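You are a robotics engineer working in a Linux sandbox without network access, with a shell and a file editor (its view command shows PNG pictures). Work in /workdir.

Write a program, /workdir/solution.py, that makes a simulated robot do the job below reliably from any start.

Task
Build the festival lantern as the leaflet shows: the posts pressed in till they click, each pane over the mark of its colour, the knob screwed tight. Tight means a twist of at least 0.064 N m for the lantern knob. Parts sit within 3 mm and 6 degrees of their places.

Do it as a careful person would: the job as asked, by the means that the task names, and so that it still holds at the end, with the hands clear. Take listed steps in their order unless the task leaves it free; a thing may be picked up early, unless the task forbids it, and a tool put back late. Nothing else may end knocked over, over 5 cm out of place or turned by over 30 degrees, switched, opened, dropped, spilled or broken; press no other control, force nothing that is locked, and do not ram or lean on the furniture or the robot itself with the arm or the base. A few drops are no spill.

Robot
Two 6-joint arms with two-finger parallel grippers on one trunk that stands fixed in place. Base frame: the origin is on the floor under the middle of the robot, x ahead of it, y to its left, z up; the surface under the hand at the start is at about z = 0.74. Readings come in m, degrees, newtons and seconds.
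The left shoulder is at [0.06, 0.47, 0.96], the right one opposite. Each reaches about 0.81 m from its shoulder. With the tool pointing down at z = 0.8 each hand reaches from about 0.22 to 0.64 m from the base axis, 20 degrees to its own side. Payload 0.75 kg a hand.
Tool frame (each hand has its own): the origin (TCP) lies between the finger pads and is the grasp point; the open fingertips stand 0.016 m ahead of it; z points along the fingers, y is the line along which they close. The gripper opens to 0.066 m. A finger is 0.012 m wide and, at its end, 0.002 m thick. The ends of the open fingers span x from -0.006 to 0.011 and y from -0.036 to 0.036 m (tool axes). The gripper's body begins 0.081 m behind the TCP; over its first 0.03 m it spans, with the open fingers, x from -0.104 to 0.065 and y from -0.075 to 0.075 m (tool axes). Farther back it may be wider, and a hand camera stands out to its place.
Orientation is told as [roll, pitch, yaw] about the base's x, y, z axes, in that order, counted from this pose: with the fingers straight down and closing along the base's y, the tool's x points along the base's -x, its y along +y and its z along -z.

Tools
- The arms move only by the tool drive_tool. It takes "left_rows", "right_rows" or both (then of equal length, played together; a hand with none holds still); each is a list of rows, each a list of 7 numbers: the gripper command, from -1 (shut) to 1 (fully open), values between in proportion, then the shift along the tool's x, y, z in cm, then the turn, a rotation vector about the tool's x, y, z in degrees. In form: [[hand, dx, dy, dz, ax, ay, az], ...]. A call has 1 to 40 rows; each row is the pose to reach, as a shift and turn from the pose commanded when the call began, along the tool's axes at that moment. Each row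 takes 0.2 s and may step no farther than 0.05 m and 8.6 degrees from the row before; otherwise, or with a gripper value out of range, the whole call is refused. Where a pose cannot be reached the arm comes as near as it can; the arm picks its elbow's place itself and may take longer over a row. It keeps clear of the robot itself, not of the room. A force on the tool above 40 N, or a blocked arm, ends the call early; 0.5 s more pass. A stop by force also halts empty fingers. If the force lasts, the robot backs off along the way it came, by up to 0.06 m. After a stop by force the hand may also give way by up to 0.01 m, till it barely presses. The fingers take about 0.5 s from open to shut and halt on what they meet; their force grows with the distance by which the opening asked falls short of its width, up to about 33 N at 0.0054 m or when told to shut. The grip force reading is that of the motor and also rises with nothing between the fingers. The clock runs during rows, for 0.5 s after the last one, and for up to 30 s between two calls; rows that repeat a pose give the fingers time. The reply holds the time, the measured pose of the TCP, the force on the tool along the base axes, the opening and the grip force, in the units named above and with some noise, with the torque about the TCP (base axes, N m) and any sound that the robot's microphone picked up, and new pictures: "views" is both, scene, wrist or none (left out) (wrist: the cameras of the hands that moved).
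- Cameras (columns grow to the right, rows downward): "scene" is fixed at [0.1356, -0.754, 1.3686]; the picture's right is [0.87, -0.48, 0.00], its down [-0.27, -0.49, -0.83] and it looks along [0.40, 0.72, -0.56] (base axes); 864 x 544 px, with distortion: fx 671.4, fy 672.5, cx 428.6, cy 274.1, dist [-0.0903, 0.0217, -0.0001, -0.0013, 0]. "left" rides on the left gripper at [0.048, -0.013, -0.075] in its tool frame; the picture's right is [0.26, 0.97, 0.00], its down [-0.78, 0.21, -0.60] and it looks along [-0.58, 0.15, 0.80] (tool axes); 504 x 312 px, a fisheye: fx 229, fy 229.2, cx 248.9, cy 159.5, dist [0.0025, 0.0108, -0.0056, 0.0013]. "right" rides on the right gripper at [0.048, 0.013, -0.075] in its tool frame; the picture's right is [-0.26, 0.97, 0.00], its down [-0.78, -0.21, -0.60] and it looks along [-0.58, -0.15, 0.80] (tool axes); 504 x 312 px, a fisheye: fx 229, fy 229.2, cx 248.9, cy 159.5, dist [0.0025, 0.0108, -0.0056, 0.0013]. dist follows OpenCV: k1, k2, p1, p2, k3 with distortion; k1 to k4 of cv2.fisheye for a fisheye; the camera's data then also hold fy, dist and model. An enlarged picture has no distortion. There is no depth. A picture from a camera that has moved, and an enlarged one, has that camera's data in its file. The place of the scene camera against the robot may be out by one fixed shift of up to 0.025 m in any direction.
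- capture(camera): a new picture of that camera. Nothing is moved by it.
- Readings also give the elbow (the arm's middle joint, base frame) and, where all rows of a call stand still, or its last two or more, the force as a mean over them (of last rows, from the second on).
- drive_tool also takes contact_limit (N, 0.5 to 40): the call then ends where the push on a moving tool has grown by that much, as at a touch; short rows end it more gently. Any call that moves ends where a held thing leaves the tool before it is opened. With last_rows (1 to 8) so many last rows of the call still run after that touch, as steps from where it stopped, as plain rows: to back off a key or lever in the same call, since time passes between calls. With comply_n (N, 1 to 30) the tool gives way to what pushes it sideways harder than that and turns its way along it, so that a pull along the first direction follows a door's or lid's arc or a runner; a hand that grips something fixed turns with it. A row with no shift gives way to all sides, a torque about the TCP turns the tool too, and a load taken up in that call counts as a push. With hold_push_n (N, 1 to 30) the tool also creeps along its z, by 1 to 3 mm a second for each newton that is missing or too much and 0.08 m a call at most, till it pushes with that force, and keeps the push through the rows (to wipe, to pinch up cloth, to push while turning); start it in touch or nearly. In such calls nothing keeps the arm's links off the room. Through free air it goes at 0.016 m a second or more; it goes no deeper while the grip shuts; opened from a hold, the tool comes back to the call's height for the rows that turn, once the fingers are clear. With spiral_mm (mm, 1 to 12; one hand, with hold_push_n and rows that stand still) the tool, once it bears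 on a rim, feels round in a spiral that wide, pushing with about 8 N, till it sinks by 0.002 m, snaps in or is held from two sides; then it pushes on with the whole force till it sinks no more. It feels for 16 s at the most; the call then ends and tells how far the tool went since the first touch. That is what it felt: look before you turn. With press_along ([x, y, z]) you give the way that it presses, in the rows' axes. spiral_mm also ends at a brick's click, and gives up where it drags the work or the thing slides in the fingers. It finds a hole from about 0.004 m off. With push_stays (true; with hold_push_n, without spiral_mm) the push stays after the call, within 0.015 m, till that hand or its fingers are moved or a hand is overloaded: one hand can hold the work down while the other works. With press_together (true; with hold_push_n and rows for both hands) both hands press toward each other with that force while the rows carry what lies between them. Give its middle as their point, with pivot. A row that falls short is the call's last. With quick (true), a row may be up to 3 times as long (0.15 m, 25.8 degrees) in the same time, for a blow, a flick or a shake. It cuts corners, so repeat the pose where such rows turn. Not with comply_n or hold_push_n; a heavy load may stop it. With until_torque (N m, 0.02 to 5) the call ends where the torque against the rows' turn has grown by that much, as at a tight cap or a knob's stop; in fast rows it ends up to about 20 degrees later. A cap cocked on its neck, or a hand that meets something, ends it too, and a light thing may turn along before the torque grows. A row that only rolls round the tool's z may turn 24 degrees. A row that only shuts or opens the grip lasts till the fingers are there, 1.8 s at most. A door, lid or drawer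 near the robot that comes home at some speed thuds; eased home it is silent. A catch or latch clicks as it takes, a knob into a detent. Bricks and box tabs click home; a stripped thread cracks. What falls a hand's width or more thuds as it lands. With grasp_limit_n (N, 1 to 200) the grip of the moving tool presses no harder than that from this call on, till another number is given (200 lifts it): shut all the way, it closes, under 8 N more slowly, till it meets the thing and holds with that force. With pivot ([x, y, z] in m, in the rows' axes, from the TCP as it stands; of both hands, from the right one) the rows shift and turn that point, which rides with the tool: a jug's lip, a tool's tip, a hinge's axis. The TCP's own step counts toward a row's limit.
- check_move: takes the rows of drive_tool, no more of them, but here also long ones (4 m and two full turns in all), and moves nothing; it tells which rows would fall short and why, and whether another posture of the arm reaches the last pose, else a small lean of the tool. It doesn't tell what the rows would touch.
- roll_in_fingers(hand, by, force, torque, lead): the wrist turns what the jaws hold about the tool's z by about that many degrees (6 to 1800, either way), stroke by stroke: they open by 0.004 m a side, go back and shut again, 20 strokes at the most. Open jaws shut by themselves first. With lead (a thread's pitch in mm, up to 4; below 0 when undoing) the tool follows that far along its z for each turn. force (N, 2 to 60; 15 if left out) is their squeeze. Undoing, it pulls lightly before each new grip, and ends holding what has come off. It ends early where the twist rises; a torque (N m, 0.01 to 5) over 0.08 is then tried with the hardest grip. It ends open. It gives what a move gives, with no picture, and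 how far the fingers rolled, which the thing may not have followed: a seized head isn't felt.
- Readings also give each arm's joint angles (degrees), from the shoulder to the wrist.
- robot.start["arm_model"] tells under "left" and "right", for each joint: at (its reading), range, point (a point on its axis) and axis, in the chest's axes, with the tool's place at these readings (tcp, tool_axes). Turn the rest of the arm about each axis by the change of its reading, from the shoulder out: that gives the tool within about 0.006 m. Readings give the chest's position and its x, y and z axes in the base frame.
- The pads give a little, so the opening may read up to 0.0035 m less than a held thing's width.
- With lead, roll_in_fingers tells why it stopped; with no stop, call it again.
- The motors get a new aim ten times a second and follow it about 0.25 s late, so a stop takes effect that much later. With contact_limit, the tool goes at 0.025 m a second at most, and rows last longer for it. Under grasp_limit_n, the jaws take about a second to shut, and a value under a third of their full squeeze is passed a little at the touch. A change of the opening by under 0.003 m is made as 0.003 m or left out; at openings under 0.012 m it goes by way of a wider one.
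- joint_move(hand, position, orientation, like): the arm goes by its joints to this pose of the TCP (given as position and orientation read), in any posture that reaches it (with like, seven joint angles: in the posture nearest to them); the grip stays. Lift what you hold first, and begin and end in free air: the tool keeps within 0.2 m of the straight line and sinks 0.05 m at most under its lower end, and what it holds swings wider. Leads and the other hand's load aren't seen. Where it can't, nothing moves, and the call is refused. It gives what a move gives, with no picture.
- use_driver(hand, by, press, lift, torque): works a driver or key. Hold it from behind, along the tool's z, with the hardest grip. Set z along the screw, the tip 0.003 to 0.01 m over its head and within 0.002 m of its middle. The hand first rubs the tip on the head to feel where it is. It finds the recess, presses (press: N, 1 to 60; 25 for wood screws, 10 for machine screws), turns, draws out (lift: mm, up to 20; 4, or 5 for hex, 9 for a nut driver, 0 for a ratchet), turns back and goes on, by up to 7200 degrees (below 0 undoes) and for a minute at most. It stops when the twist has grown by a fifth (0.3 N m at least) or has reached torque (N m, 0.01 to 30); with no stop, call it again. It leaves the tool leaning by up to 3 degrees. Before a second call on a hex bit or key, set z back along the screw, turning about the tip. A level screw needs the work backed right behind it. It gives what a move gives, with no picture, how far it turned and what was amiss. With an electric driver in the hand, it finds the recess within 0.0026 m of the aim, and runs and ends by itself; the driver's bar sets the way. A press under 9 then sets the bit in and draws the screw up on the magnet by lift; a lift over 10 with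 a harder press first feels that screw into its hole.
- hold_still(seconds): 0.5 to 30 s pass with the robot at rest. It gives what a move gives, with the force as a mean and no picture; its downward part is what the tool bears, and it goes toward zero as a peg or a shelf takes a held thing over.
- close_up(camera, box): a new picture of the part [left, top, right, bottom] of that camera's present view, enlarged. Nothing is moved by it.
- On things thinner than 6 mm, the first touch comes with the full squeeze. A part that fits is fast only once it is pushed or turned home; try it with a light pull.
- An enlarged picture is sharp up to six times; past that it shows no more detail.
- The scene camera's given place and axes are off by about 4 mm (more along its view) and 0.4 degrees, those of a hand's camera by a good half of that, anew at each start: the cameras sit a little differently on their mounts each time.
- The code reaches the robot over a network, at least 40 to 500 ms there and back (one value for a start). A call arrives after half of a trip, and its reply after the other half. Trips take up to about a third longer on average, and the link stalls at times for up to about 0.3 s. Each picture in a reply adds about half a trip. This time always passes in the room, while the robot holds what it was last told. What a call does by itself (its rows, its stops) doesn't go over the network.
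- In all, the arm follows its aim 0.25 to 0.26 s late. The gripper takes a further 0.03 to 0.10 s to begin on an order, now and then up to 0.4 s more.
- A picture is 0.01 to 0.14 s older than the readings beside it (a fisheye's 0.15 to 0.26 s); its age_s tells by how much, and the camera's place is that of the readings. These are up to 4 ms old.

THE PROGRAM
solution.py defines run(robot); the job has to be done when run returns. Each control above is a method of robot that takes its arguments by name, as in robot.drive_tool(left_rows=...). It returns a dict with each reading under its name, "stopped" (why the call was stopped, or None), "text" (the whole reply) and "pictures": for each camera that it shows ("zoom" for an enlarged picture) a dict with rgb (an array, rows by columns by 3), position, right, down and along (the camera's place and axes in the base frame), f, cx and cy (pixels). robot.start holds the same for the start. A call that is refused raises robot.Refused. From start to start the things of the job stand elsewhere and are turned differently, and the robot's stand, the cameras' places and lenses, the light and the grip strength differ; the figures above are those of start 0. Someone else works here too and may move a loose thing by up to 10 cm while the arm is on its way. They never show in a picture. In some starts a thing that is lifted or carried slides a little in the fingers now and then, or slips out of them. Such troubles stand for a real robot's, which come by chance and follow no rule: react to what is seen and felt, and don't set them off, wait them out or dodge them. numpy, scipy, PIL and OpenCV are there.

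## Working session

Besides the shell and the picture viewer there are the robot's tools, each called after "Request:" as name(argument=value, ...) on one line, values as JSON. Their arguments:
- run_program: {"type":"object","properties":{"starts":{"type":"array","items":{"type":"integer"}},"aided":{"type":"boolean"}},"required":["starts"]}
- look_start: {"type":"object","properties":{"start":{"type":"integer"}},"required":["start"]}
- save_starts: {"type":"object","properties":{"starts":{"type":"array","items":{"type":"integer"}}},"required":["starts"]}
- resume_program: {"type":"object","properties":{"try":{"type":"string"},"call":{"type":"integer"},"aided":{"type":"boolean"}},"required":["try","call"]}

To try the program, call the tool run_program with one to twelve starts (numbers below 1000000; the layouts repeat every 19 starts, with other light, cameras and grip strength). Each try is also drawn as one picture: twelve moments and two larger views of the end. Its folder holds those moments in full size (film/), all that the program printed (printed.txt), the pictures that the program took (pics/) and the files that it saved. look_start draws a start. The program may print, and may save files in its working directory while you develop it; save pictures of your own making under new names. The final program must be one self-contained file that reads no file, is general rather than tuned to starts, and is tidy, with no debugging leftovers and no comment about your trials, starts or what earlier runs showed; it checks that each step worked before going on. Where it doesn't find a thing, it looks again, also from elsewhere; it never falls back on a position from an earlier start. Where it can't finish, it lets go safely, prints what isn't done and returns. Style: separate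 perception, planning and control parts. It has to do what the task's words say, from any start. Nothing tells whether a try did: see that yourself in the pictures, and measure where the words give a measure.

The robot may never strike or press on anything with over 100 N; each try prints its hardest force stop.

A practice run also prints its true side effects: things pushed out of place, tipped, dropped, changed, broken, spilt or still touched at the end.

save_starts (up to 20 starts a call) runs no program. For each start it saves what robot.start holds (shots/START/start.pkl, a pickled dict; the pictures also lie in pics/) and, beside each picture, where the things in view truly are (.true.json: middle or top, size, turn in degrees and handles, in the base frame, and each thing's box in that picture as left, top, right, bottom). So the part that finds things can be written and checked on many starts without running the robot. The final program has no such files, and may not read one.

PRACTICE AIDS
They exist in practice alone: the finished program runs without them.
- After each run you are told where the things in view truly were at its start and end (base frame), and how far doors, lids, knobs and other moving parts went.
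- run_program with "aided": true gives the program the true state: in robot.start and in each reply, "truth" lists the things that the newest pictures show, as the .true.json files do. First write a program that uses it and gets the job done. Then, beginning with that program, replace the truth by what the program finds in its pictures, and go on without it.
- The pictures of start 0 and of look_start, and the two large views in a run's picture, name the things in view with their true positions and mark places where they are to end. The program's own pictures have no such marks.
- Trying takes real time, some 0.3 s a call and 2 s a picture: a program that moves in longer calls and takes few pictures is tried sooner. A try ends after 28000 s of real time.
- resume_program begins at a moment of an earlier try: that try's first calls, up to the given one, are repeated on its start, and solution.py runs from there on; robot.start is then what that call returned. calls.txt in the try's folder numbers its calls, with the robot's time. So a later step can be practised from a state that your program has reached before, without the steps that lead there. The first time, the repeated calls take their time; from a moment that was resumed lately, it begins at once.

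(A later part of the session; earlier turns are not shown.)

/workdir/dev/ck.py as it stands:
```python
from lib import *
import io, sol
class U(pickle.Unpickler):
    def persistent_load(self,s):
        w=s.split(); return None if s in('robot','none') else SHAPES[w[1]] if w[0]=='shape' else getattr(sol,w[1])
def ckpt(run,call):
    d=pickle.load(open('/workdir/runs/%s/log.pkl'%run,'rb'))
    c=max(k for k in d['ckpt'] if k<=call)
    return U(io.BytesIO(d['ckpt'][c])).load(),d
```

```bash
cd /workdir; ls; ls dev dev/src; cat dev/build.sh; grep -n "sits_right" -r dev/src; wc -l dev/src/*.py
```

```text
dev
pics
runs
shots
solution.py
start0
tmp
dev:
an1.py
an2.py
an3.py
an4.py
an5.py
an6.py
base_exp.py
build.sh
ck.py
e1.py
e2.py
e3.py
ed.py
final_038.py
final_049.py
final_051.py
fits.py
geo1.py
hooks.py
kin.py
lib.py
m1.py
m10.py
m11.py
m12.py
m13.py
m14.py
m15.py
m16.py
m17.py
m18.py
m19.py
m2.py
m20.py
m21.py
m22.py
m23.py
m24.py
m25.py
m26.py
m27.py
m28.py
m29.py
m3.py
m30.py
m31.py
m32.py
m33.py
m34.py
m35.py
m36.py
m37.py
m38.py
m39.py
m4.py
m40.py
m41.py
m42.py
m43.py
m44.py
m45.py
m46.py
m47.py
m48.py
m49.py
m5.py
m50.py
m51.py
m52.py
m53.py
m6.py
m60.py
m61.py
m62.py
m63.py
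m64.py
m65.py
m66.py
m67.py
m68.py
m7.py
m70.py
m71.py
m72.py
m73.py
m74.py
m75.py
m76.py
m77.py
m8.py
m80.py
m81.py
m82.py
m83.py
m84.py
m85.py
m86.py
m87.py
m88.py
m89.py
m9.py
m90.py
mont.py
plot.py
q_base.py
resume.sh
sol.py
sol_old.py
src
src_027
src_030
src_034
src_035
src_036
src_037
src_041
src_045
src_049
src_fallen
t_base.py
t_cal.py
t_fing.py
t_free.py
t_leaf.py
t_leaf2.py
t_leaf3.py
t_leaf4.py
t_spot.py
tr.sh
unused.py
x1.py
x2.py
x3.py
x4.py
x_candle.py
x_centre.py
x_cock.py
x_common.py
x_drop.py
x_drop2.py
x_drop3.py
x_drop4.py
x_knob.py
x_old.py
x_play.py
x_setdown.py
x_slide.py
x_topple.py
x_twist.py

dev/src:
a_geometry.py
b_shapes.py
c_vision.py
d_chain.py
e_world.py
f_arm.py
g_look.py
h_job.py
#!/bin/bash
# build.sh [extra files] -> dev build ; build.sh final -> clean build.  Always writes dev/sol.py (importable, no hooks)
cd /workdir/dev
cat src/*.py > sol.py
if [ "$1" = final ]; then cp sol.py ../solution.py; else cat sol.py hooks.py "$@" > ../solution.py; fi
python3 -c "import ast;ast.parse(open('/workdir/solution.py').read())" && wc -l ../solution.py
dev/src/h_job.py:299:    def sits_right(self, arm, thing, seat, picture):
dev/src/h_job.py:311:        if not self.sits_right(arm, thing, seat, self.find_lantern(arm)):
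dev/src/h_job.py:511:            if sum(self.sits_right(arm, part, self.seat, picture) for picture in pictures) > len(pictures) / 2:
   179 dev/src/a_geometry.py
   327 dev/src/b_shapes.py
   324 dev/src/c_vision.py
   186 dev/src/d_chain.py
   422 dev/src/e_world.py
   281 dev/src/f_arm.py
   263 dev/src/g_look.py
   576 dev/src/h_job.py
  2558 total
```

```bash
cd /workdir; cat dev/src/h_job.py
```

```text
# ======================================================================================
# The job
# ======================================================================================

MOST_SETBACKS = 5              # in one step
HOVER = 5 * MM
KNOB_TORQUE = 0.11
MOST_TURN = 100 * DEG          # by which the lantern is turned in one haul
PRESS_FORCES = (4, 9, 14, 19, 23, 27, 31)
CANDLE_FORCES = (9, 16)        # which take it home once it is in its recess
CLICK_TRAVEL = 1 * MM          # by which a post sinks as it clicks
SLIDES = np.array([-15, -11, -7, -4, 5]) * MM                  # how a part may have slid in the fingers
# By how many millimetres and degrees a held part may be off, at the first look and at the second.
LEEWAYS = [((1.5, 0.7, 2), (1, 2, 2)), ((4, 1, 6), (2, 6, 4))]
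PANE_LEEWAYS = [((1.5, 0.4, 2), (0.3, 2, 0.5)), ((4, 0.4, 6), (0.3, 6, 0.5))]
# Where a seat is tried, one time after the other: away from the shoulder and to the side.
MISSES = np.array([(0, 0, 0), (-0.7, 0, 0), (1.3, 0, 0), (-2, 0, 0), (0, 1.5, 0), (0, -1.5, 0)]) * MM


class Job:
    """The steps of the leaflet."""

    def __init__(self, robot):
        self.robot, self.world = robot, World()
        self.arms = {side: Arm(robot, side) for side in ("left", "right")}
        self.look = Lookout(self.arms, self.world)
        self.base, self.tray, self.rack, self.candle, self.ring, self.dome, self.knob = (
            self.world.add(kind, NOWHERE) for kind in ("base", "tray", "rack", "candle", "ring", "dome", "knob"))
        for kind, y, z, yaw in (("post", 0, 0.019, 30 * DEG), ("pane", 0.12, TRAY_FLOOR, 90 * DEG)):
            for k in range(6):
                self.world.add(kind, upright((RACK_PITCH * k, y, z), yaw), self.rack)
        self.steps = [
            ("looking over the table", self.survey),
            ("drawing the base near", self.fetch_base),
            ("the candle", self.set_candle),
            *[("a post", self.set_post), ("pressing a post in", self.press_post)] * 6,
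            *[("a pane", self.set_pane)] * 6,
            ("the ring", self.set_ring),
            ("the dome", self.set_dome),
            ("the knob", self.set_knob),
            ("screwing the knob tight", self.tighten_knob),
            ("clearing the hands", self.clear_hands),
        ]
        self.side, self.place = "right", None          # the arm at work, and where the lantern is to stand
        self.first_bay, self.front = None, None        # the bay that is filled first, and the one that is to face left
        self.part, self.seat = None, None              # the part that is being put in, and where
        self.last_post, self.clicks = None, 0          # the last post, and the clicks that were heard before it

    # ---- getting ready

    def survey(self):
        for arm in self.arms.values():
            arm.anchor()
        right = self.look.call("right")
        self.look.find_base(right, self.base)
        self.look.calibrate(right, self.base)
        left = self.look.call("left")
        self.look.calibrate(left, self.base)
        self.look.find_rack(left, self.rack)
        self.look.read_colours(left, self.rack)
        loose = [self.tray, self.ring, self.dome, self.candle, self.knob]
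        self.look.search(self.look.call("right"), loose)
        for thing in loose:
            thing.slot = thing.pose
        self.look.spot_leaflet(self.world.add("leaflet", NOWHERE), self.candle)
        self.world.floor = TABLE

    def fetch_base(self):
        """Slides the base to where both arms reach it, with an orange mark toward the left arm."""
        left, right = self.arms["left"].chain, self.arms["right"].chain
        if self.place is None:
            foot = self.base.position - UP * BASE_HEIGHT
            self.place = choose_work_place(free_room(self.look.overview(), foot), foot, left, right)
        orange = [bay for bay, colour in enumerate(MARK_COLOURS) if colour == "orange"]
        self.front = self.first_bay = min(orange, key=lambda bay: abs(self.turn_to_face(bay)))
        self.arrange_lantern(7 * MM, 10 * DEG)
        self.look.placing += 1
        for arm in self.arms.values():
            if self.look.count_sightings(arm) < 4:
                self.look.calibrate(self.look.call(arm.side), self.base)

    def turn_to_face(self, bay):
        """The turn of the lantern that brings a bay round to the left arm."""
        facing = choose_facing(self.arms["left"].chain, self.place)
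        return wrap(facing - yaw_of(self.base.pose) - bearing(bay_pose(bay)[:3, 3]))

    def arrange_lantern(self, most_shift, most_turn):
        """Sees to it that the lantern stands in its place, with its front toward the left arm."""
        for _ in range(6):
            move = (self.place - self.base.position) * [1, 1, 0]
            angle = self.turn_to_face(self.front) if most_turn < np.pi else 0.0
            if norm(move) < most_shift and abs(angle) < most_turn:
                return
            angles = [angle] + [-angle] * int(abs(angle) > 160 * DEG)
            self.haul(move, np.clip(angles, -MOST_TURN, MOST_TURN))

    def haul(self, move, angles):
        """Slides the lantern over the table and turns it by one of the angles, or as much of the way as an arm can."""
        grips, handling = lantern_grips(self.world.on(self.base))
        clearance = Clearance(self.world, handling.opening, ignore=self.world.family(self.base))
        for share in (1, 0.6, 0.3):
            ways = {angle: haul_poses(self.base.pose, move * share, angle * share) for angle in angles}
            options = [(*choose_haul(arm.chain, clearance, grips, ways[angle]), arm.side, angle)
                       for arm in self.arms.values() if not self.world.on(arm) for angle in angles]
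            _, grip, side, angle = min(options, key=lambda option: option[0])
            if grip is not None:
                break
        else:
            raise Trouble("no hand can move the lantern")
        arm = self.call(side)
        self.grasp(arm, self.base, grip, handling.opening, 0.04)
        if arm.grips(handling.width):
            arm.drag([pose @ grip for pose in haul_poses(self.base.pose, move * share, angle * share)[1:]])
            moved = arm.pose @ inv(grip)
            self.base.put(upright((*moved[:2, 3], self.base.position[2]), yaw_of(moved)))
        self.release(arm, handling.opening, 0.04)
        self.find_hauled_lantern(arm, shift(*apply(grip, PAD) * [1, 1, 0]), np.sign(angle))

    def find_hauled_lantern(self, arm, pivot, sense):
        """Measures the lantern after a haul, in which it may have lagged about the place where it was held."""
        picture, hauled = self.look.close_up(arm, self.base, 16), self.base.pose
        for lag in (2, 9, 16):
            self.base.put(hauled @ pivot @ upright((0, 0, 0), -sense * lag * DEG) @ inv(pivot))
            if self.look.measure(arm, self.base, spread_of((2, 2, 1), (0.3, 0.3, 2), pivot), picture):
                return
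        self.base.put(hauled)
        raise Upset("the lantern did not follow the hand")

    # ---- handling a part

    def call(self, side):
        self.side = side
        return self.look.call(side)

    def find_lantern(self, arm, spread=spread_of((2, 2, 0.7), (0.25, 0.25, 1.5))):
        """Measures the lantern from where the hand is. Returns the picture."""
        picture = self.look.close_up(arm, self.base)
        if not self.look.measure(arm, self.base, spread, picture):
            raise Upset("the lantern is not where it was")
        return picture

    def approach(self, arm, thing, grip, opening, rise):
        """Comes down to just over a grip, looking at the thing on the way. Returns the tool's pose at the grip."""
        arm.set_opening(opening)
        self.look.go(arm, arm.chain.joints(short_of(thing, grip, rise)))
        shifts = (2.5, 2.5, 2.5 if thing.holder is None and thing is not self.base else 1.2)
        spread = loose_spread(thing.kind, shifts, tilt=0.3 if thing is self.base else 3 if thing.toppled else 1.5)
        picture = self.look.close_up(arm, thing)
        if not self.look.measure(arm, thing, spread, picture):
            raise Upset(f"the {thing.kind} is not where it was")
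        if thing.colour and thing.holder is self.rack:
            if pane_colour(picture, thing.pose, self.world.scenery([thing])) not in (None, thing.colour):
                raise Upset("the pane has another colour")
        arm.slide(short_of(thing, grip, rise - 8 * MM))
        arm.slide(short_of(thing, grip, 8 * MM), 8 * MM)
        return thing.pose @ grip

    def close_in(self, arm, target):
        arm.settle(PAD, apply(target, PAD), 1 * MM, 4)
        arm.sink(PAD, apply(target, PAD))

    def grasp(self, arm, thing, grip, opening, rise):
        self.close_in(arm, self.approach(arm, thing, grip, opening, rise))
        arm.move_fingers(0)

    def pick_up(self, arm, thing, grip, lift):
        """Shuts the fingers on a part and lifts it."""
        arm.move_fingers(0)
        if not arm.grips(thing.handling.width):
            thing.failed_grips.append(arm.pose[:3, 1])
            self.release(arm, thing.handling.opening, rise_over(thing, grip))
            raise Upset(f"the fingers missed the {thing.kind}")
        thing.home = thing.pose
        thing.put(thing.pose, arm)
        thing.local = pinched(thing, grip)
        arm.slide(shift(z=lift) @ arm.pose, free=False)

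    def release(self, arm, opening, rise):
        arm.relax()
        arm.move_fingers(opening)
        arm.rise(rise)

    def stand_up(self, arm, thing):
        """Takes a toppled part with the hand aslant one way, and lets go of it with the hand aslant the other way."""
        grip, end = choose_righting(arm.chain, self.world, thing)
        if grip is None:
            raise Upset(f"the fingers cannot get at the toppled {thing.kind}")
        arm.slide(self.approach(arm, thing, grip, thing.handling.opening, RIGHTING_LIFT))
        self.pick_up(arm, thing, grip, RIGHTING_LIFT)
        self.look.go(arm, arm.chain.joints(shift(z=RIGHTING_LIFT) @ end))
        arm.slide(shift(z=12 * MM) @ end)
        arm.slide(end, free=False)
        thing.put(thing.pose)
        self.release(arm, thing.handling.opening, RIGHTING_LIFT)
        self.look.search(arm, [thing], [thing.position], toppled=True)

    def take(self, arm, thing, seat):
        handling = thing.handling
        for _ in range(3):
            if thing.toppled:
                self.stand_up(arm, thing)
        grip = choose_grip(arm.chain, self.world, thing, self.base.pose @ seat)
        if grip is None:
            raise Upset(f"the fingers cannot get at the {thing.kind}")
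        inside = norm((thing.position - self.base.position)[:2]) < 0.08
        self.close_in(arm, self.approach(arm, thing, grip, handling.opening, rise_over(thing, grip)))
        self.pick_up(arm, thing, grip, handling.lift)
        if inside:
            self.look.withdraw(arm)

    def measure_held(self, arm, thing):
        """Finds out how a part lies in the fingers."""
        if not arm.grips(thing.handling.width):
            raise Upset(f"the {thing.kind} has left the fingers")
        pad = inv(thing.local) @ shift(*PAD)
        picture = self.look.close_up(arm, thing, 14)
        for shifts, turns in PANE_LEEWAYS if thing.kind == "pane" else LEEWAYS:
            if self.look.measure(arm, thing, spread_of(shifts, turns, pad), picture, SLIDES):
                return
        raise Upset(f"the {thing.kind} is not in the fingers")

    def line_up(self, arm, thing, seat):
        """Brings a held part over its seat, leaning it if the reach needs that. Returns the seat, turned as it is."""
        handling = thing.handling
        clearance = Clearance(self.world, handling.opening, ignore=[thing])
        self.measure_held(arm, thing)
        for lean in leans_toward(arm.chain.shoulder, apply(self.base.pose @ seat, handling.foot)):
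            pose = choose_seat(arm.chain, clearance, handling, lean @ self.base.pose @ seat, thing.local)[1]
            if pose is not None:
                break
        else:
            raise Upset(f"the seat of the {thing.kind} is out of reach")
        seat = inv(lean @ self.base.pose) @ pose

        def tool(height):
            return shift(z=handling.depth + height) @ lean @ self.base.pose @ seat @ inv(thing.local)

        self.look.go(arm, arm.chain.joints(tool(handling.watch)))
        picture = self.find_lantern(arm)
        if thing is self.knob:
            self.look.measure(arm, self.dome, spread_of((1.2, 1.2, 0.2), (0.2, 0.2, 0.05)), picture)
            seat[:2, 3] = self.dome.local[:2, 3]
        self.measure_held(arm, thing)
        arm.slide(tool(handling.watch - 4 * MM))
        arm.slide(tool(HOVER + 5 * MM * (thing.kind == "pane")), 3 * MM)
        return seat

    def enter(self, arm, thing, seat):
        """Leads a part's foot into the mouth of its seat. Tells whether it went in."""
        handling = thing.handling
        tip = apply(thing.local, handling.foot)
        mouth = apply(self.base.pose @ seat, handling.foot) + UP * handling.depth
        arm.settle(tip, mouth - UP * (0.3 if thing.kind == "post" else 1) * MM)
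        for depth in (5, 8) if thing.kind == "post" else (3,):
            arm.sink(tip, mouth - UP * depth * MM)
            if self.height(thing, seat) < handling.depth + (-2 if thing.kind == "post" else 5) * MM:
                return True
        return False

    def height(self, thing, seat):
        foot = thing.handling.foot
        return apply(thing.pose, foot)[2] - apply(self.base.pose @ seat, foot)[2]

    def is_down(self, arm, thing, seat, most):
        """Tells whether a held part is at most so high over its seat. One that seems higher may only have slid."""
        if self.height(thing, seat) > most:
            self.measure_held(arm, thing)
        return self.height(thing, seat) <= most

    def lower(self, arm, thing, seat):
        """Lowers a part all the way into its seat. Tells whether it got there."""
        handling = thing.handling
        tip, target = apply(thing.local, handling.foot), self.base.pose @ seat @ inv(thing.local)
        if not self.enter(arm, thing, seat):
            return False
        if thing.kind == "pane":
            arm.dip(shift(z=handling.depth - 15 * MM) @ target, tip, free=False)
            if self.height(thing, seat) > handling.depth - 7 * MM or arm.thrust > 9:
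                return False
            arm.slide(shift(z=3 * MM) @ target, 4 * MM, free=False)
            return self.is_down(arm, thing, seat, 12 * MM) and self.in_grooves(arm, thing, seat)
        arm.dip(shift(z=-1 * MM) @ target, tip, free=False)
        if thing.kind == "post" and not self.is_down(arm, thing, seat, 8 * MM):
            return False
        arm.press(tip, 10 if thing.kind == "post" else 3)
        down = self.is_down(arm, thing, seat, 3 * MM)
        if down and thing is self.candle:
            for force in CANDLE_FORCES:
                arm.press(tip, force)
        return down

    def in_grooves(self, arm, pane, seat):
        """Tells whether a pane that is still held stands between the middles of its two posts."""
        if not self.look.measure(arm, self.base, spread_of((3, 3, 1), (0.3, 0.3, 2))):
            return False
        corners = apply(inv(self.base.pose @ seat) @ pane.pose, [(-0.025, 0, 0.1), (0.025, 0, 0.1)])
        return np.abs(corners[:, 1]).max() < 4 * MM

    def sits_right(self, arm, thing, seat, picture):
        """Tells whether a part is seen in its seat. If it is, it counts as part of the lantern from now on."""
        before = thing.pose, thing.holder
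        thing.put(self.base.pose @ seat, self.base)
        seen = self.look.measure(arm, thing, loose_spread(thing.kind, (1, 1, 2), 1.5, 1), picture)
        seen = seen and (thing is not self.knob or looks_golden(picture, KNOB, thing.pose))
        miss = gap(self.base.pose @ seat, thing.pose)
        right = seen and norm(miss[:2]) < 3 * MM and abs(miss[2]) < 4 * MM and norm(miss[3:5]) < 4 * DEG
        thing.put(*((self.base.pose @ seat, self.base) if right else before))
        return right

    def check_seated(self, arm, thing, seat):
        if not self.sits_right(arm, thing, seat, self.find_lantern(arm)):
            raise Upset(f"the {thing.kind} does not sit right")

    def put_in(self, arm, thing):
        """Puts a held part in its seat and lets go of it."""
        handling = thing.handling
        for miss in MISSES:
            self.seat = seat = self.line_up(arm, thing, self.seat)
            aside = turn(UP * (bearing(self.base.position - arm.chain.shoulder) - yaw_of(self.base.pose))) @ miss
            if self.lower(arm, thing, shift(*aside) @ seat):
                break
            arm.rise(handling.depth + handling.watch - self.height(thing, seat), free=False)
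        else:
            raise Trouble(f"the {thing.kind} does not go in")
        rise = rise_over(thing, inv(thing.local)) + 0.01
        thing.put(self.base.pose @ seat, self.base)
        self.release(arm, handling.opening, rise)
        self.check_seated(arm, thing, seat)

    def mount(self, side, thing, seat):
        """Takes a part and puts it in its seat, which is given in the base's frame. Goes on where a setback left it."""
        if thing is not self.part:
            self.part, self.seat = thing, seat
        if thing.holder is not self.base:
            shoulder = self.arms[side].chain.shoulder
            farther = norm(self.base.position - shoulder) > norm(self.place + UP * BASE_HEIGHT - shoulder) + 0.015
            self.arrange_lantern(12 * MM if farther else np.inf, 16 * DEG if thing.kind == "pane" else np.inf)
            arm = self.call(side)
            if thing.holder is not arm:
                self.take(arm, thing, self.seat)
            self.put_in(arm, thing)
        self.part = None

    # ---- the parts

    def set_candle(self):
        self.mount("right", self.candle, shift(z=-RECESS))

    def set_post(self):
        """Puts the next post in the empty socket that is farthest from the left arm."""
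        if self.part is None:
            self.last_post, self.clicks = self.world.on(self.rack, "post")[0], self.count_clicks()
        taken = [post.local[:3, 3] for post in self.world.on(self.base, "post") if post is not self.last_post]
        empty = [seat for seat in map(socket_pose, range(6)) if all(norm(seat[:3, 3] - at) > 0.02 for at in taken)]
        shoulder = self.arms["left"].chain.shoulder
        self.mount("left", self.last_post, max(empty, key=lambda seat: norm((self.base.pose @ seat)[:3, 3] - shoulder)))

    def count_clicks(self):
        return sum(arm.clicks for arm in self.arms.values())

    def has_clicked(self):
        return self.count_clicks() > self.clicks

    def press_post(self):
        """Presses the last post till it clicks, with the fingertips round its pin and on its shoulder."""
        post, opening = self.last_post, 13 * MM
        seat, clearance = post.local, Clearance(self.world, opening, ignore=[post])
        home = self.has_clicked()
        for _ in range(3):
            if home:
                return
            options = [(*choose_touch(arm.chain, clearance, post, PIN_GRIPS), arm.side) for arm in self.arms.values()]
            _, grip, side = min(options, key=lambda option: option[0] + (option[2] != self.side))
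            if grip is None:
                raise Trouble("the post is out of reach")
            arm = self.call(side)
            self.grasp(arm, post, grip, opening, rise_over(post, grip))
            home = arm.grips(8 * MM) and self.press_home(arm, post, seat)
            self.release(arm, 30 * MM, rise_over(post, grip) + 0.01)
            self.check_seated(arm, post, seat)
        if not home:
            raise Trouble("the post does not click")

    def twist_of(self, arm, post, seat):
        """Measures how far a post is turned in its socket. It counts as straight if it does not show."""
        picture, fits = self.look.close_up(arm, post), [Fit(self.base.pose @ seat, 0.7)]
        for local in (seat @ upright((0, 0, 0), angle * DEG) for angle in (-5, 0, 5)):
            post.local = local
            fits.append(self.look.fit(picture, post, loose_spread("post", 1.5, 2.5)))
        post.put(max(fits, key=lambda fit: fit.share).pose, self.base)
        return wrap(yaw_of(post.local) - yaw_of(seat))

    def press_home(self, arm, post, seat):
        """Presses ever harder till the post clicks. Its peg has play, so any twist is undone before the next push.

        Tells whether the click was heard or, after the hardest push, the post is seen to have sunk home.
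        """
        start, forces = arm.eased_aim(), list(PRESS_FORCES)
        for _ in range(2 * len(PRESS_FORCES)):
            arm.bear_down(FINGERTIP, forces[0], start)
            if self.has_clicked():
                break
            twisted = self.twist_of(arm, post, seat)
            if abs(twisted) > 1.2 * DEG:
                start[ROLL] += twisted * arm.chain.roll_sense
            if abs(twisted) < 2.5 * DEG:
                forces.pop(0)
            if not forces:
                break
        arm.relax()
        return self.has_clicked() or (not forces and seat[2, 3] - post.local[2, 3] > CLICK_TRAVEL / 2)

    def set_pane(self):
        """Fills the three bays that face the left arm; then the lantern is turned half round for the other three."""
        count = sum(pane is not self.part for pane in self.world.on(self.base, "pane"))
        front = self.first_bay + 3 * (count // 3)
        bay = (front + (0, 1, -1)[count % 3]) % 6
        if count == 3 and self.part is None:
            self.front = front
            self.arrange_lantern(12 * MM, 12 * DEG)
        fitting = (pane for pane in self.world.on(self.rack, "pane") if pane.colour == MARK_COLOURS[bay])
        self.mount("left", self.part or next(fitting), bay_pose(bay))

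    def set_ring(self):
        self.mount("right", self.ring, shift(z=POST_BODY))

    def set_dome(self):
        self.mount("right", self.dome, shift(z=POST_BODY + RING_HEIGHT - SPIGOT))

    def set_knob(self):
        self.mount("right", self.knob, self.dome.local @ shift(z=THREAD_TOP))

    def knob_gap(self, arm):
        """Measures how far the knob still stands over the dome's neck."""
        self.find_lantern(arm)
        self.knob.local[:2, 3] = self.dome.local[:2, 3]
        picture = arm.close_up(apply(self.knob.pose, KNOB.corners), 25)
        if not self.look.measure(arm, self.knob, spread_of((1, 1, 1.5), (0.3, 0.3, 0.05)), picture):
            raise Upset("the knob is not on the dome")
        return self.knob.local[2, 3] - self.dome.local[2, 3] - NECK_TOP

    def tighten_knob(self):
        """Screws the knob on stroke by stroke. Bearing down keeps the dome from turning with it."""
        handling = self.knob.handling
        options = [(*choose_screwing(arm.chain, self.knob), arm.side) for arm in self.arms.values()]
        _, grip, side = min(options, key=lambda option: option[0] + (option[2] != self.side))
        if grip is None:
            raise Trouble("the knob is out of reach")
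        arm = self.call(side)
        self.grasp(arm, self.knob, grip, handling.opening, rise_over(self.knob, grip))
        stops, force, least = 0, 9.0, np.inf
        for _ in range(16):
            if not arm.grips(handling.width):
                raise Upset("the fingers missed the knob")
            stroke = arm.wind_up if stops else arm.screw
            stops = stops + 1 if stroke(force, KNOB_TORQUE) else 0
            arm.move_fingers(handling.opening)
            arm.roll(-ROLL_END, 22 * DEG)
            space = self.knob_gap(arm)
            if stops > 1 and space < 2.8 * MM:
                self.centre_dome(arm)
                return self.release(arm, handling.opening, rise_over(self.knob, grip))
            if not stops and space > least - 0.2 * MM:
                force = min(force + 1.5, 14)
            least = min(least, space)
            middle = (self.knob.pose @ grip)[:3, 3]
            arm.settle(np.zeros(3), middle, 1.2 * MM, 3)
            if abs(arm.pose[2, 3] - middle[2]) > 1.5 * MM:
                arm.sink(np.zeros(3), middle)
            arm.move_fingers(0)
        raise Trouble("the knob does not come tight")

    def centre_dome(self, arm):
        """Screwing leaves the dome at the edge of its play. Two crosswise pinches of the knob set it in the middle."""
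        for angle in (-45, 45):
            arm.roll(angle * DEG, 22 * DEG)
            self.find_lantern(arm)
            arm.settle(np.zeros(3), apply(self.base.pose, UP * (arm.pose[2, 3] - self.base.position[2])))
            arm.move_fingers(0)
            arm.move_fingers(self.knob.handling.opening)

    def clear_hands(self):
        for arm in self.arms.values():
            self.look.park(arm)

    # ---- setbacks

    def take_stock(self):
        """Lifts the hand that was at work, and finds the lantern and the part again."""
        arm, part = self.arms[self.side], self.part
        last = None if part is None else part.pose
        held = part is not None and part.holder in self.arms.values() and part.holder.grips(part.handling.width)
        if part is not None and not held and part.holder is not self.base:
            part.put(NOWHERE)
        if not self.world.on(arm) and arm.grip < -0.99:
            arm.move_fingers(min(arm.opening + 0.02, FULL_OPENING))
        self.look.withdraw(arm, 0.03)
        if self.place is None:
            return
        self.look.view(arm, self.base.position, 0.3, 0, 10)
        if not self.look.measure(arm, self.base, spread_of((3, 3, 1), (0.3, 0.3, 3))):
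            self.look.search(arm, [self.base], [self.base.position])
        if part is not None and not held:
            self.find_part(arm, part, last)

    def find_part(self, arm, part, last):
        """Looks for the part in its seat, and then where it came from."""
        if part.home is not None:
            corners = apply(self.base.pose @ self.seat, part.shape.corners)
            pictures = [arm.close_up(corners, 8) for _ in self.look.circle(arm, corners.mean(0), 0.2)]
            if sum(self.sits_right(arm, part, self.seat, picture) for picture in pictures) > len(pictures) / 2:
                return
            part.put(NOWHERE)
            if part is self.candle and self.look.recognise_cocked(pictures, part, self.base.pose @ self.seat):
                return
        if part.kind in LOOSE_KINDS:
            self.look.search(arm, [self.tray], [self.tray.position])
            self.look.search(arm, [part], [last[:3, 3]], toppled=part.kind in RESTING_TILTS)
        else:
            self.look.find_in_rack(self.call("left"), self.rack, part)

    def work(self):
        """Takes the steps in their order. After a setback it takes stock and tries the step again."""
        setbacks = 0
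        while self.steps:
            try:
                if setbacks:
                    self.take_stock()
                self.steps[0][1]()
            except Upset as upset:
                setbacks += 1
                if setbacks > MOST_SETBACKS:
                    raise
                print(f"Setback at {self.steps[0][0]}: {upset}. Trying again.")
            else:
                self.steps.pop(0)
                setbacks = 0

    def set_down(self, arm, thing):
        """Lowers a held part to where it came from or, failing that, onto what is under it."""
        target = thing.home @ inv(thing.local)
        try:
            self.look.withdraw(arm)
            self.look.go(arm, arm.chain.joints(shift(z=thing.handling.lift) @ target))
        except Upset:
            clearance = self.look.clearance(arm)
            target = next(pose for pose in (shift(z=-drop * MM) @ arm.pose for drop in itertools.count(0, 2))
                          if clearance(pose) < 2 * MM)
        tip, height = apply(thing.local, thing.handling.foot), max(arm.pose[2, 3] - target[2, 3], 0)
        for aside in (0, 0.7, -0.7, 1.4, -1.4, 2.1, -2.1):
            if arm.let_down(target @ shift(y=aside * MM), tip, height):
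                return

    def give_up(self):
        """Sets down what is held, opens the hands and takes them out of the way."""
        for arm in sorted(self.arms.values(), key=lambda arm: arm.side != self.side):
            for thing in self.world.on(arm):
                with contextlib.suppress(Trouble, self.robot.Refused):
                    self.set_down(arm, thing)
                thing.put(thing.pose)
            with contextlib.suppress(Trouble, self.robot.Refused):
                arm.move_fingers(min(arm.opening + 0.02, FULL_OPENING))
                self.look.withdraw(arm, 0.03)
                self.look.park(arm)


def run(robot):
    job = Job(robot)
    try:
        job.work()
    except Exception as trouble:
        print(f"Stopped at {job.steps[0][0]}: {trouble}.")
        print("Not done:", ", ".join(name for name, _ in job.steps))
        job.give_up()
    else:
        print("The lantern is built and its knob is tight.")
```

```bash
cd /workdir; grep -n -A8 "^def loose_spread" dev/src/*.py; cat dev/hooks.py | head -80; cat dev/m90.py
```

```text
dev/src/g_look.py:14:def loose_spread(kind, shifts, turn=3.0, tilt=1.0):
dev/src/g_look.py-15-    """The uncertainty of a thing that stands somewhere; the turn of a round one does not matter."""
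dev/src/g_look.py-16-    return spread_of(shifts, (tilt, tilt, 0.05 if kind in ROUND_KINDS else turn))
dev/src/g_look.py-17-
dev/src/g_look.py-18-
dev/src/g_look.py-19-class Lookout:
dev/src/g_look.py-20-    """Moves the hand cameras about, and keeps the world up to date by what they see."""
dev/src/g_look.py-21-
dev/src/g_look.py-22-    def __init__(self, arms, world):


# ---------------------------------------------------------------- development hooks
import pickle, time, traceback, sys, types, io, base64, zlib
np.set_printoptions(suppress=True, precision=1, linewidth=200)
LOG = []; PICS = []; MOVES = []; NOTES = []; FITS = []; CKPT = {}; TRACE = []; DEPTH = [0]; CALL0 = [0]; EVENTS = []
def ncall(): return CALL0[0] + len(LOG) - 1
def tr(*a):
    TRACE.append('%4d %5.0f ' % (ncall(), ROBOT.t) + ' ' * DEPTH[0] + ' '.join(str(x) for x in a))
def mmdeg(g): return np.r_[g[:3] * 1e3, g[3:] / DEG]
def _strip(r):
    r = dict(r); r['pictures'] = {c: {k: v for k, v in p.items() if k != 'rgb'} for c, p in r.get('pictures', {}).items()}; return r
class Rec:
    def __init__(s, robot):
        s.r = robot; s.start = robot.start; s.Refused = robot.Refused; s.real = {}; s.t = robot.start.get('t', 0); s.truth = robot.start.get('truth')
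        LOG.append(('start', {}, _strip(robot.start)))
    def __getattr__(s, name):
        f = getattr(s.r, name)
        def g(**k):
            t0 = time.time()
            try: r = f(**k)
            except s.Refused as e:
                tr('REFUSED', name, e); raise
            s.real[name] = s.real.get(name, 0) + time.time() - t0
            LOG.append((name, k, _strip(r))); s.t = r.get('t', s.t); s.truth = r.get('truth', s.truth)
            odd = {a: b for a, b in r.items() if not a.startswith(('left_', 'right_', 'chest', 'text', 'truth', 'pictures', 'arm_model', 'mean force')) and a != 't' and 'allow a turn' not in a and b is not None and name not in ('capture', 'close_up')}
            if odd: tr('!', name, str(odd.get('stopped') or '')[:200], str({a: b for a, b in odd.items() if 'stopped' not in a})[:200])
            return r
        return g
_as_picture = Arm.as_picture
def _as_picture2(self, data):
    p = _as_picture(self, data); p.index = len(PICS); p.call = ncall(); p.tool = self.pose
    PICS.append(dict(side=self.side, pose=p.pose, tool=p.tool, q=p.q, opening=self.opening, call=ncall(), f=data['f'], cx=data['cx'], cy=data['cy'], position=np.array(data['position'])))
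    return p
Arm.as_picture = _as_picture2
_creep = Arm.creep
def _creep2(self, path, *a, **k):
    q0 = self.q.copy(); lag = self.lag.copy(); aim0 = self.aim.copy(); r = _creep(self, path, *a, **k)
    MOVES.append(dict(side=self.side, q0=q0, aim0=aim0, path=np.array(path), q=self.q.copy(), aim=self.aim.copy(), lag=lag, stopped=r, call=ncall(), k=k, a=a))
    tr('creep', len(path), 'miss', mmdeg(gap(self.chain.pose(path[-1]), self.pose)), 'F', np.array(self.reply[self.side + '_force']), 'op %.1f' % (self.opening * 1e3))
    return r
Arm.creep = _creep2
_fit_pose, _fit_slid, INNER = fit_pose, fit_slid, [0]
def fit_slid(picture, shape, expected, covariance, others, slides):
    INNER[0] = 1; f = _fit_slid(picture, shape, expected, covariance, others, slides); INNER[0] = 0
    return _note_fit(f, [picture], shape, expected, covariance, others)
def fit_pose(picture, shape, expected, covariance, others=(), keep=3):
    f = _fit_pose(picture, shape, expected, covariance, others, keep)
    return f if INNER[0] else _note_fit(f, [picture], shape, expected, covariance, others)
def _note_fit(f, pictures, shape, expected, covariance, others):
    names = {id(v): k for k, v in SHAPES.items()}
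    members = [(names.get(id(s)), T) for s, T in getattr(shape, 'members', [(shape, np.eye(4))])]
    FITS.append(dict(index=[p.index for p in pictures], call=pictures[0].call, members=members, expected=expected, cov=covariance, others=[(names.get(id(s)), T) for s, T in others], pose=f.pose, share=f.share, count=f.count))
    tr('fit#%d' % (len(FITS) - 1), members[0][0], 'pic', pictures[0].call, 'share %.2f n %.0f' % (f.share, f.count), mmdeg(gap(expected, f.pose)), 'at', f.pose[:3, 3] * 1e3)
    return f
def _show(x):
    if isinstance(x, Thing): return x.kind
    if isinstance(x, Arm): return x.side
    if isinstance(x, (str, bool, np.bool_)): return str(x)
    if isinstance(x, float): return '%.4f' % x
    return ''
def _wrap(cls, name, after=None):
    f = getattr(cls, name, None)
    if f is None: return
    def g(self, *a, **k):
        if after is None: tr('>', name, *[s for s in map(_show, a) if s])
        DEPTH[0] += 1; n = len(LOG)
        try: r = f(self, *a, **k)
        except Trouble as e:
            if not getattr(e, 'told', 0): e.told = 1; tr('RAISE', type(e).__name__, e); EVENTS.append('%d:%s' % (ncall(), e))
            raise
        finally: DEPTH[0] -= 1
        if after: tr(name, after(self, r, len(LOG) - n, *a))
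        elif _show(r): tr('<', name, _show(r))
        return r
    g.__name__ = name; setattr(cls, name, g)
for _n in [n for n, v in vars(Job).items() if callable(v) and not n.startswith('_') and n not in ('height', 'emptiest', 'work', 'find_lantern', 'measure_held', 'release', 'call', 'count_clicks', 'has_clicked', 'turn_to_face', 'arrange_lantern')]: _wrap(Job, _n)
for _n in ('search', 'calibrate', 'read_colours', 'park', 'recognise'): _wrap(Lookout, _n)
_wrap(Arm, 'settle', lambda s, r, n, *a: 'miss %.2f calls %d wl %.2f q %s' % (r * 1e3, n, s.wrist_lag / DEG, (s.q / DEG).round()))
_wrap(Arm, 'sink', lambda s, r, n, tip, goal: '%s F %s' % ((apply(s.pose, tip) - goal) * 1e3, np.array(s.reply[s.side + '_force'])))
from ck import *
import sol,glob
for n in (4,5,12,30): setattr(sol.Job,'arm%d'%n,lambda s:0)
rows={'ok':[],'bad':[]}
for path in sorted(glob.glob('../runs/045_*')+glob.glob('../runs/043_*')+glob.glob('../runs/05[045]_*')):
    run=os.path.basename(path); R=Run(run); tl={}
    if run[:3] in('054','055'):
        for l in open(path+'/candle.txt'):
            if 'tilt' in l: tl[int(l.split()[0])+3]=int(l.split('tilt')[1].split()[0])
    L=open(path+'/trace.txt').read().split('\n')
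    for i,l in enumerate(L):
        if '> check_seated right candle' in l and 'fit#' in L[i+3]:
            F=R.fits[int(L[i+3].split('fit#')[1].split()[0])]; p=R.pic(index=F['index'][0]); oth=[(SHAPES[k],T) for k,T in F['others']]; t=tl.get(F['call'],0); o=[t]
            for fit in (Fit(F['pose'],F['share']),fit_slid(p,CANDLE,F['expected'],spread_of((1,1,2),(3,3,.05)),oth,()),fit_slid(p,CANDLE,F['expected'],spread_of((1,1,2),(5,5,.05)),oth,())):
                o+=[fit.share,norm(gap(F['expected'],fit.pose)[3:5])/DEG]
            rows['bad' if t>3 else 'ok'].append(o)
ok=np.array([r for r in rows['ok'] if r[1]>.6]); print(len(ok),'min',ok.min(0),'max',ok.max(0)); print(np.array(sorted(rows['bad']))[:10])
```

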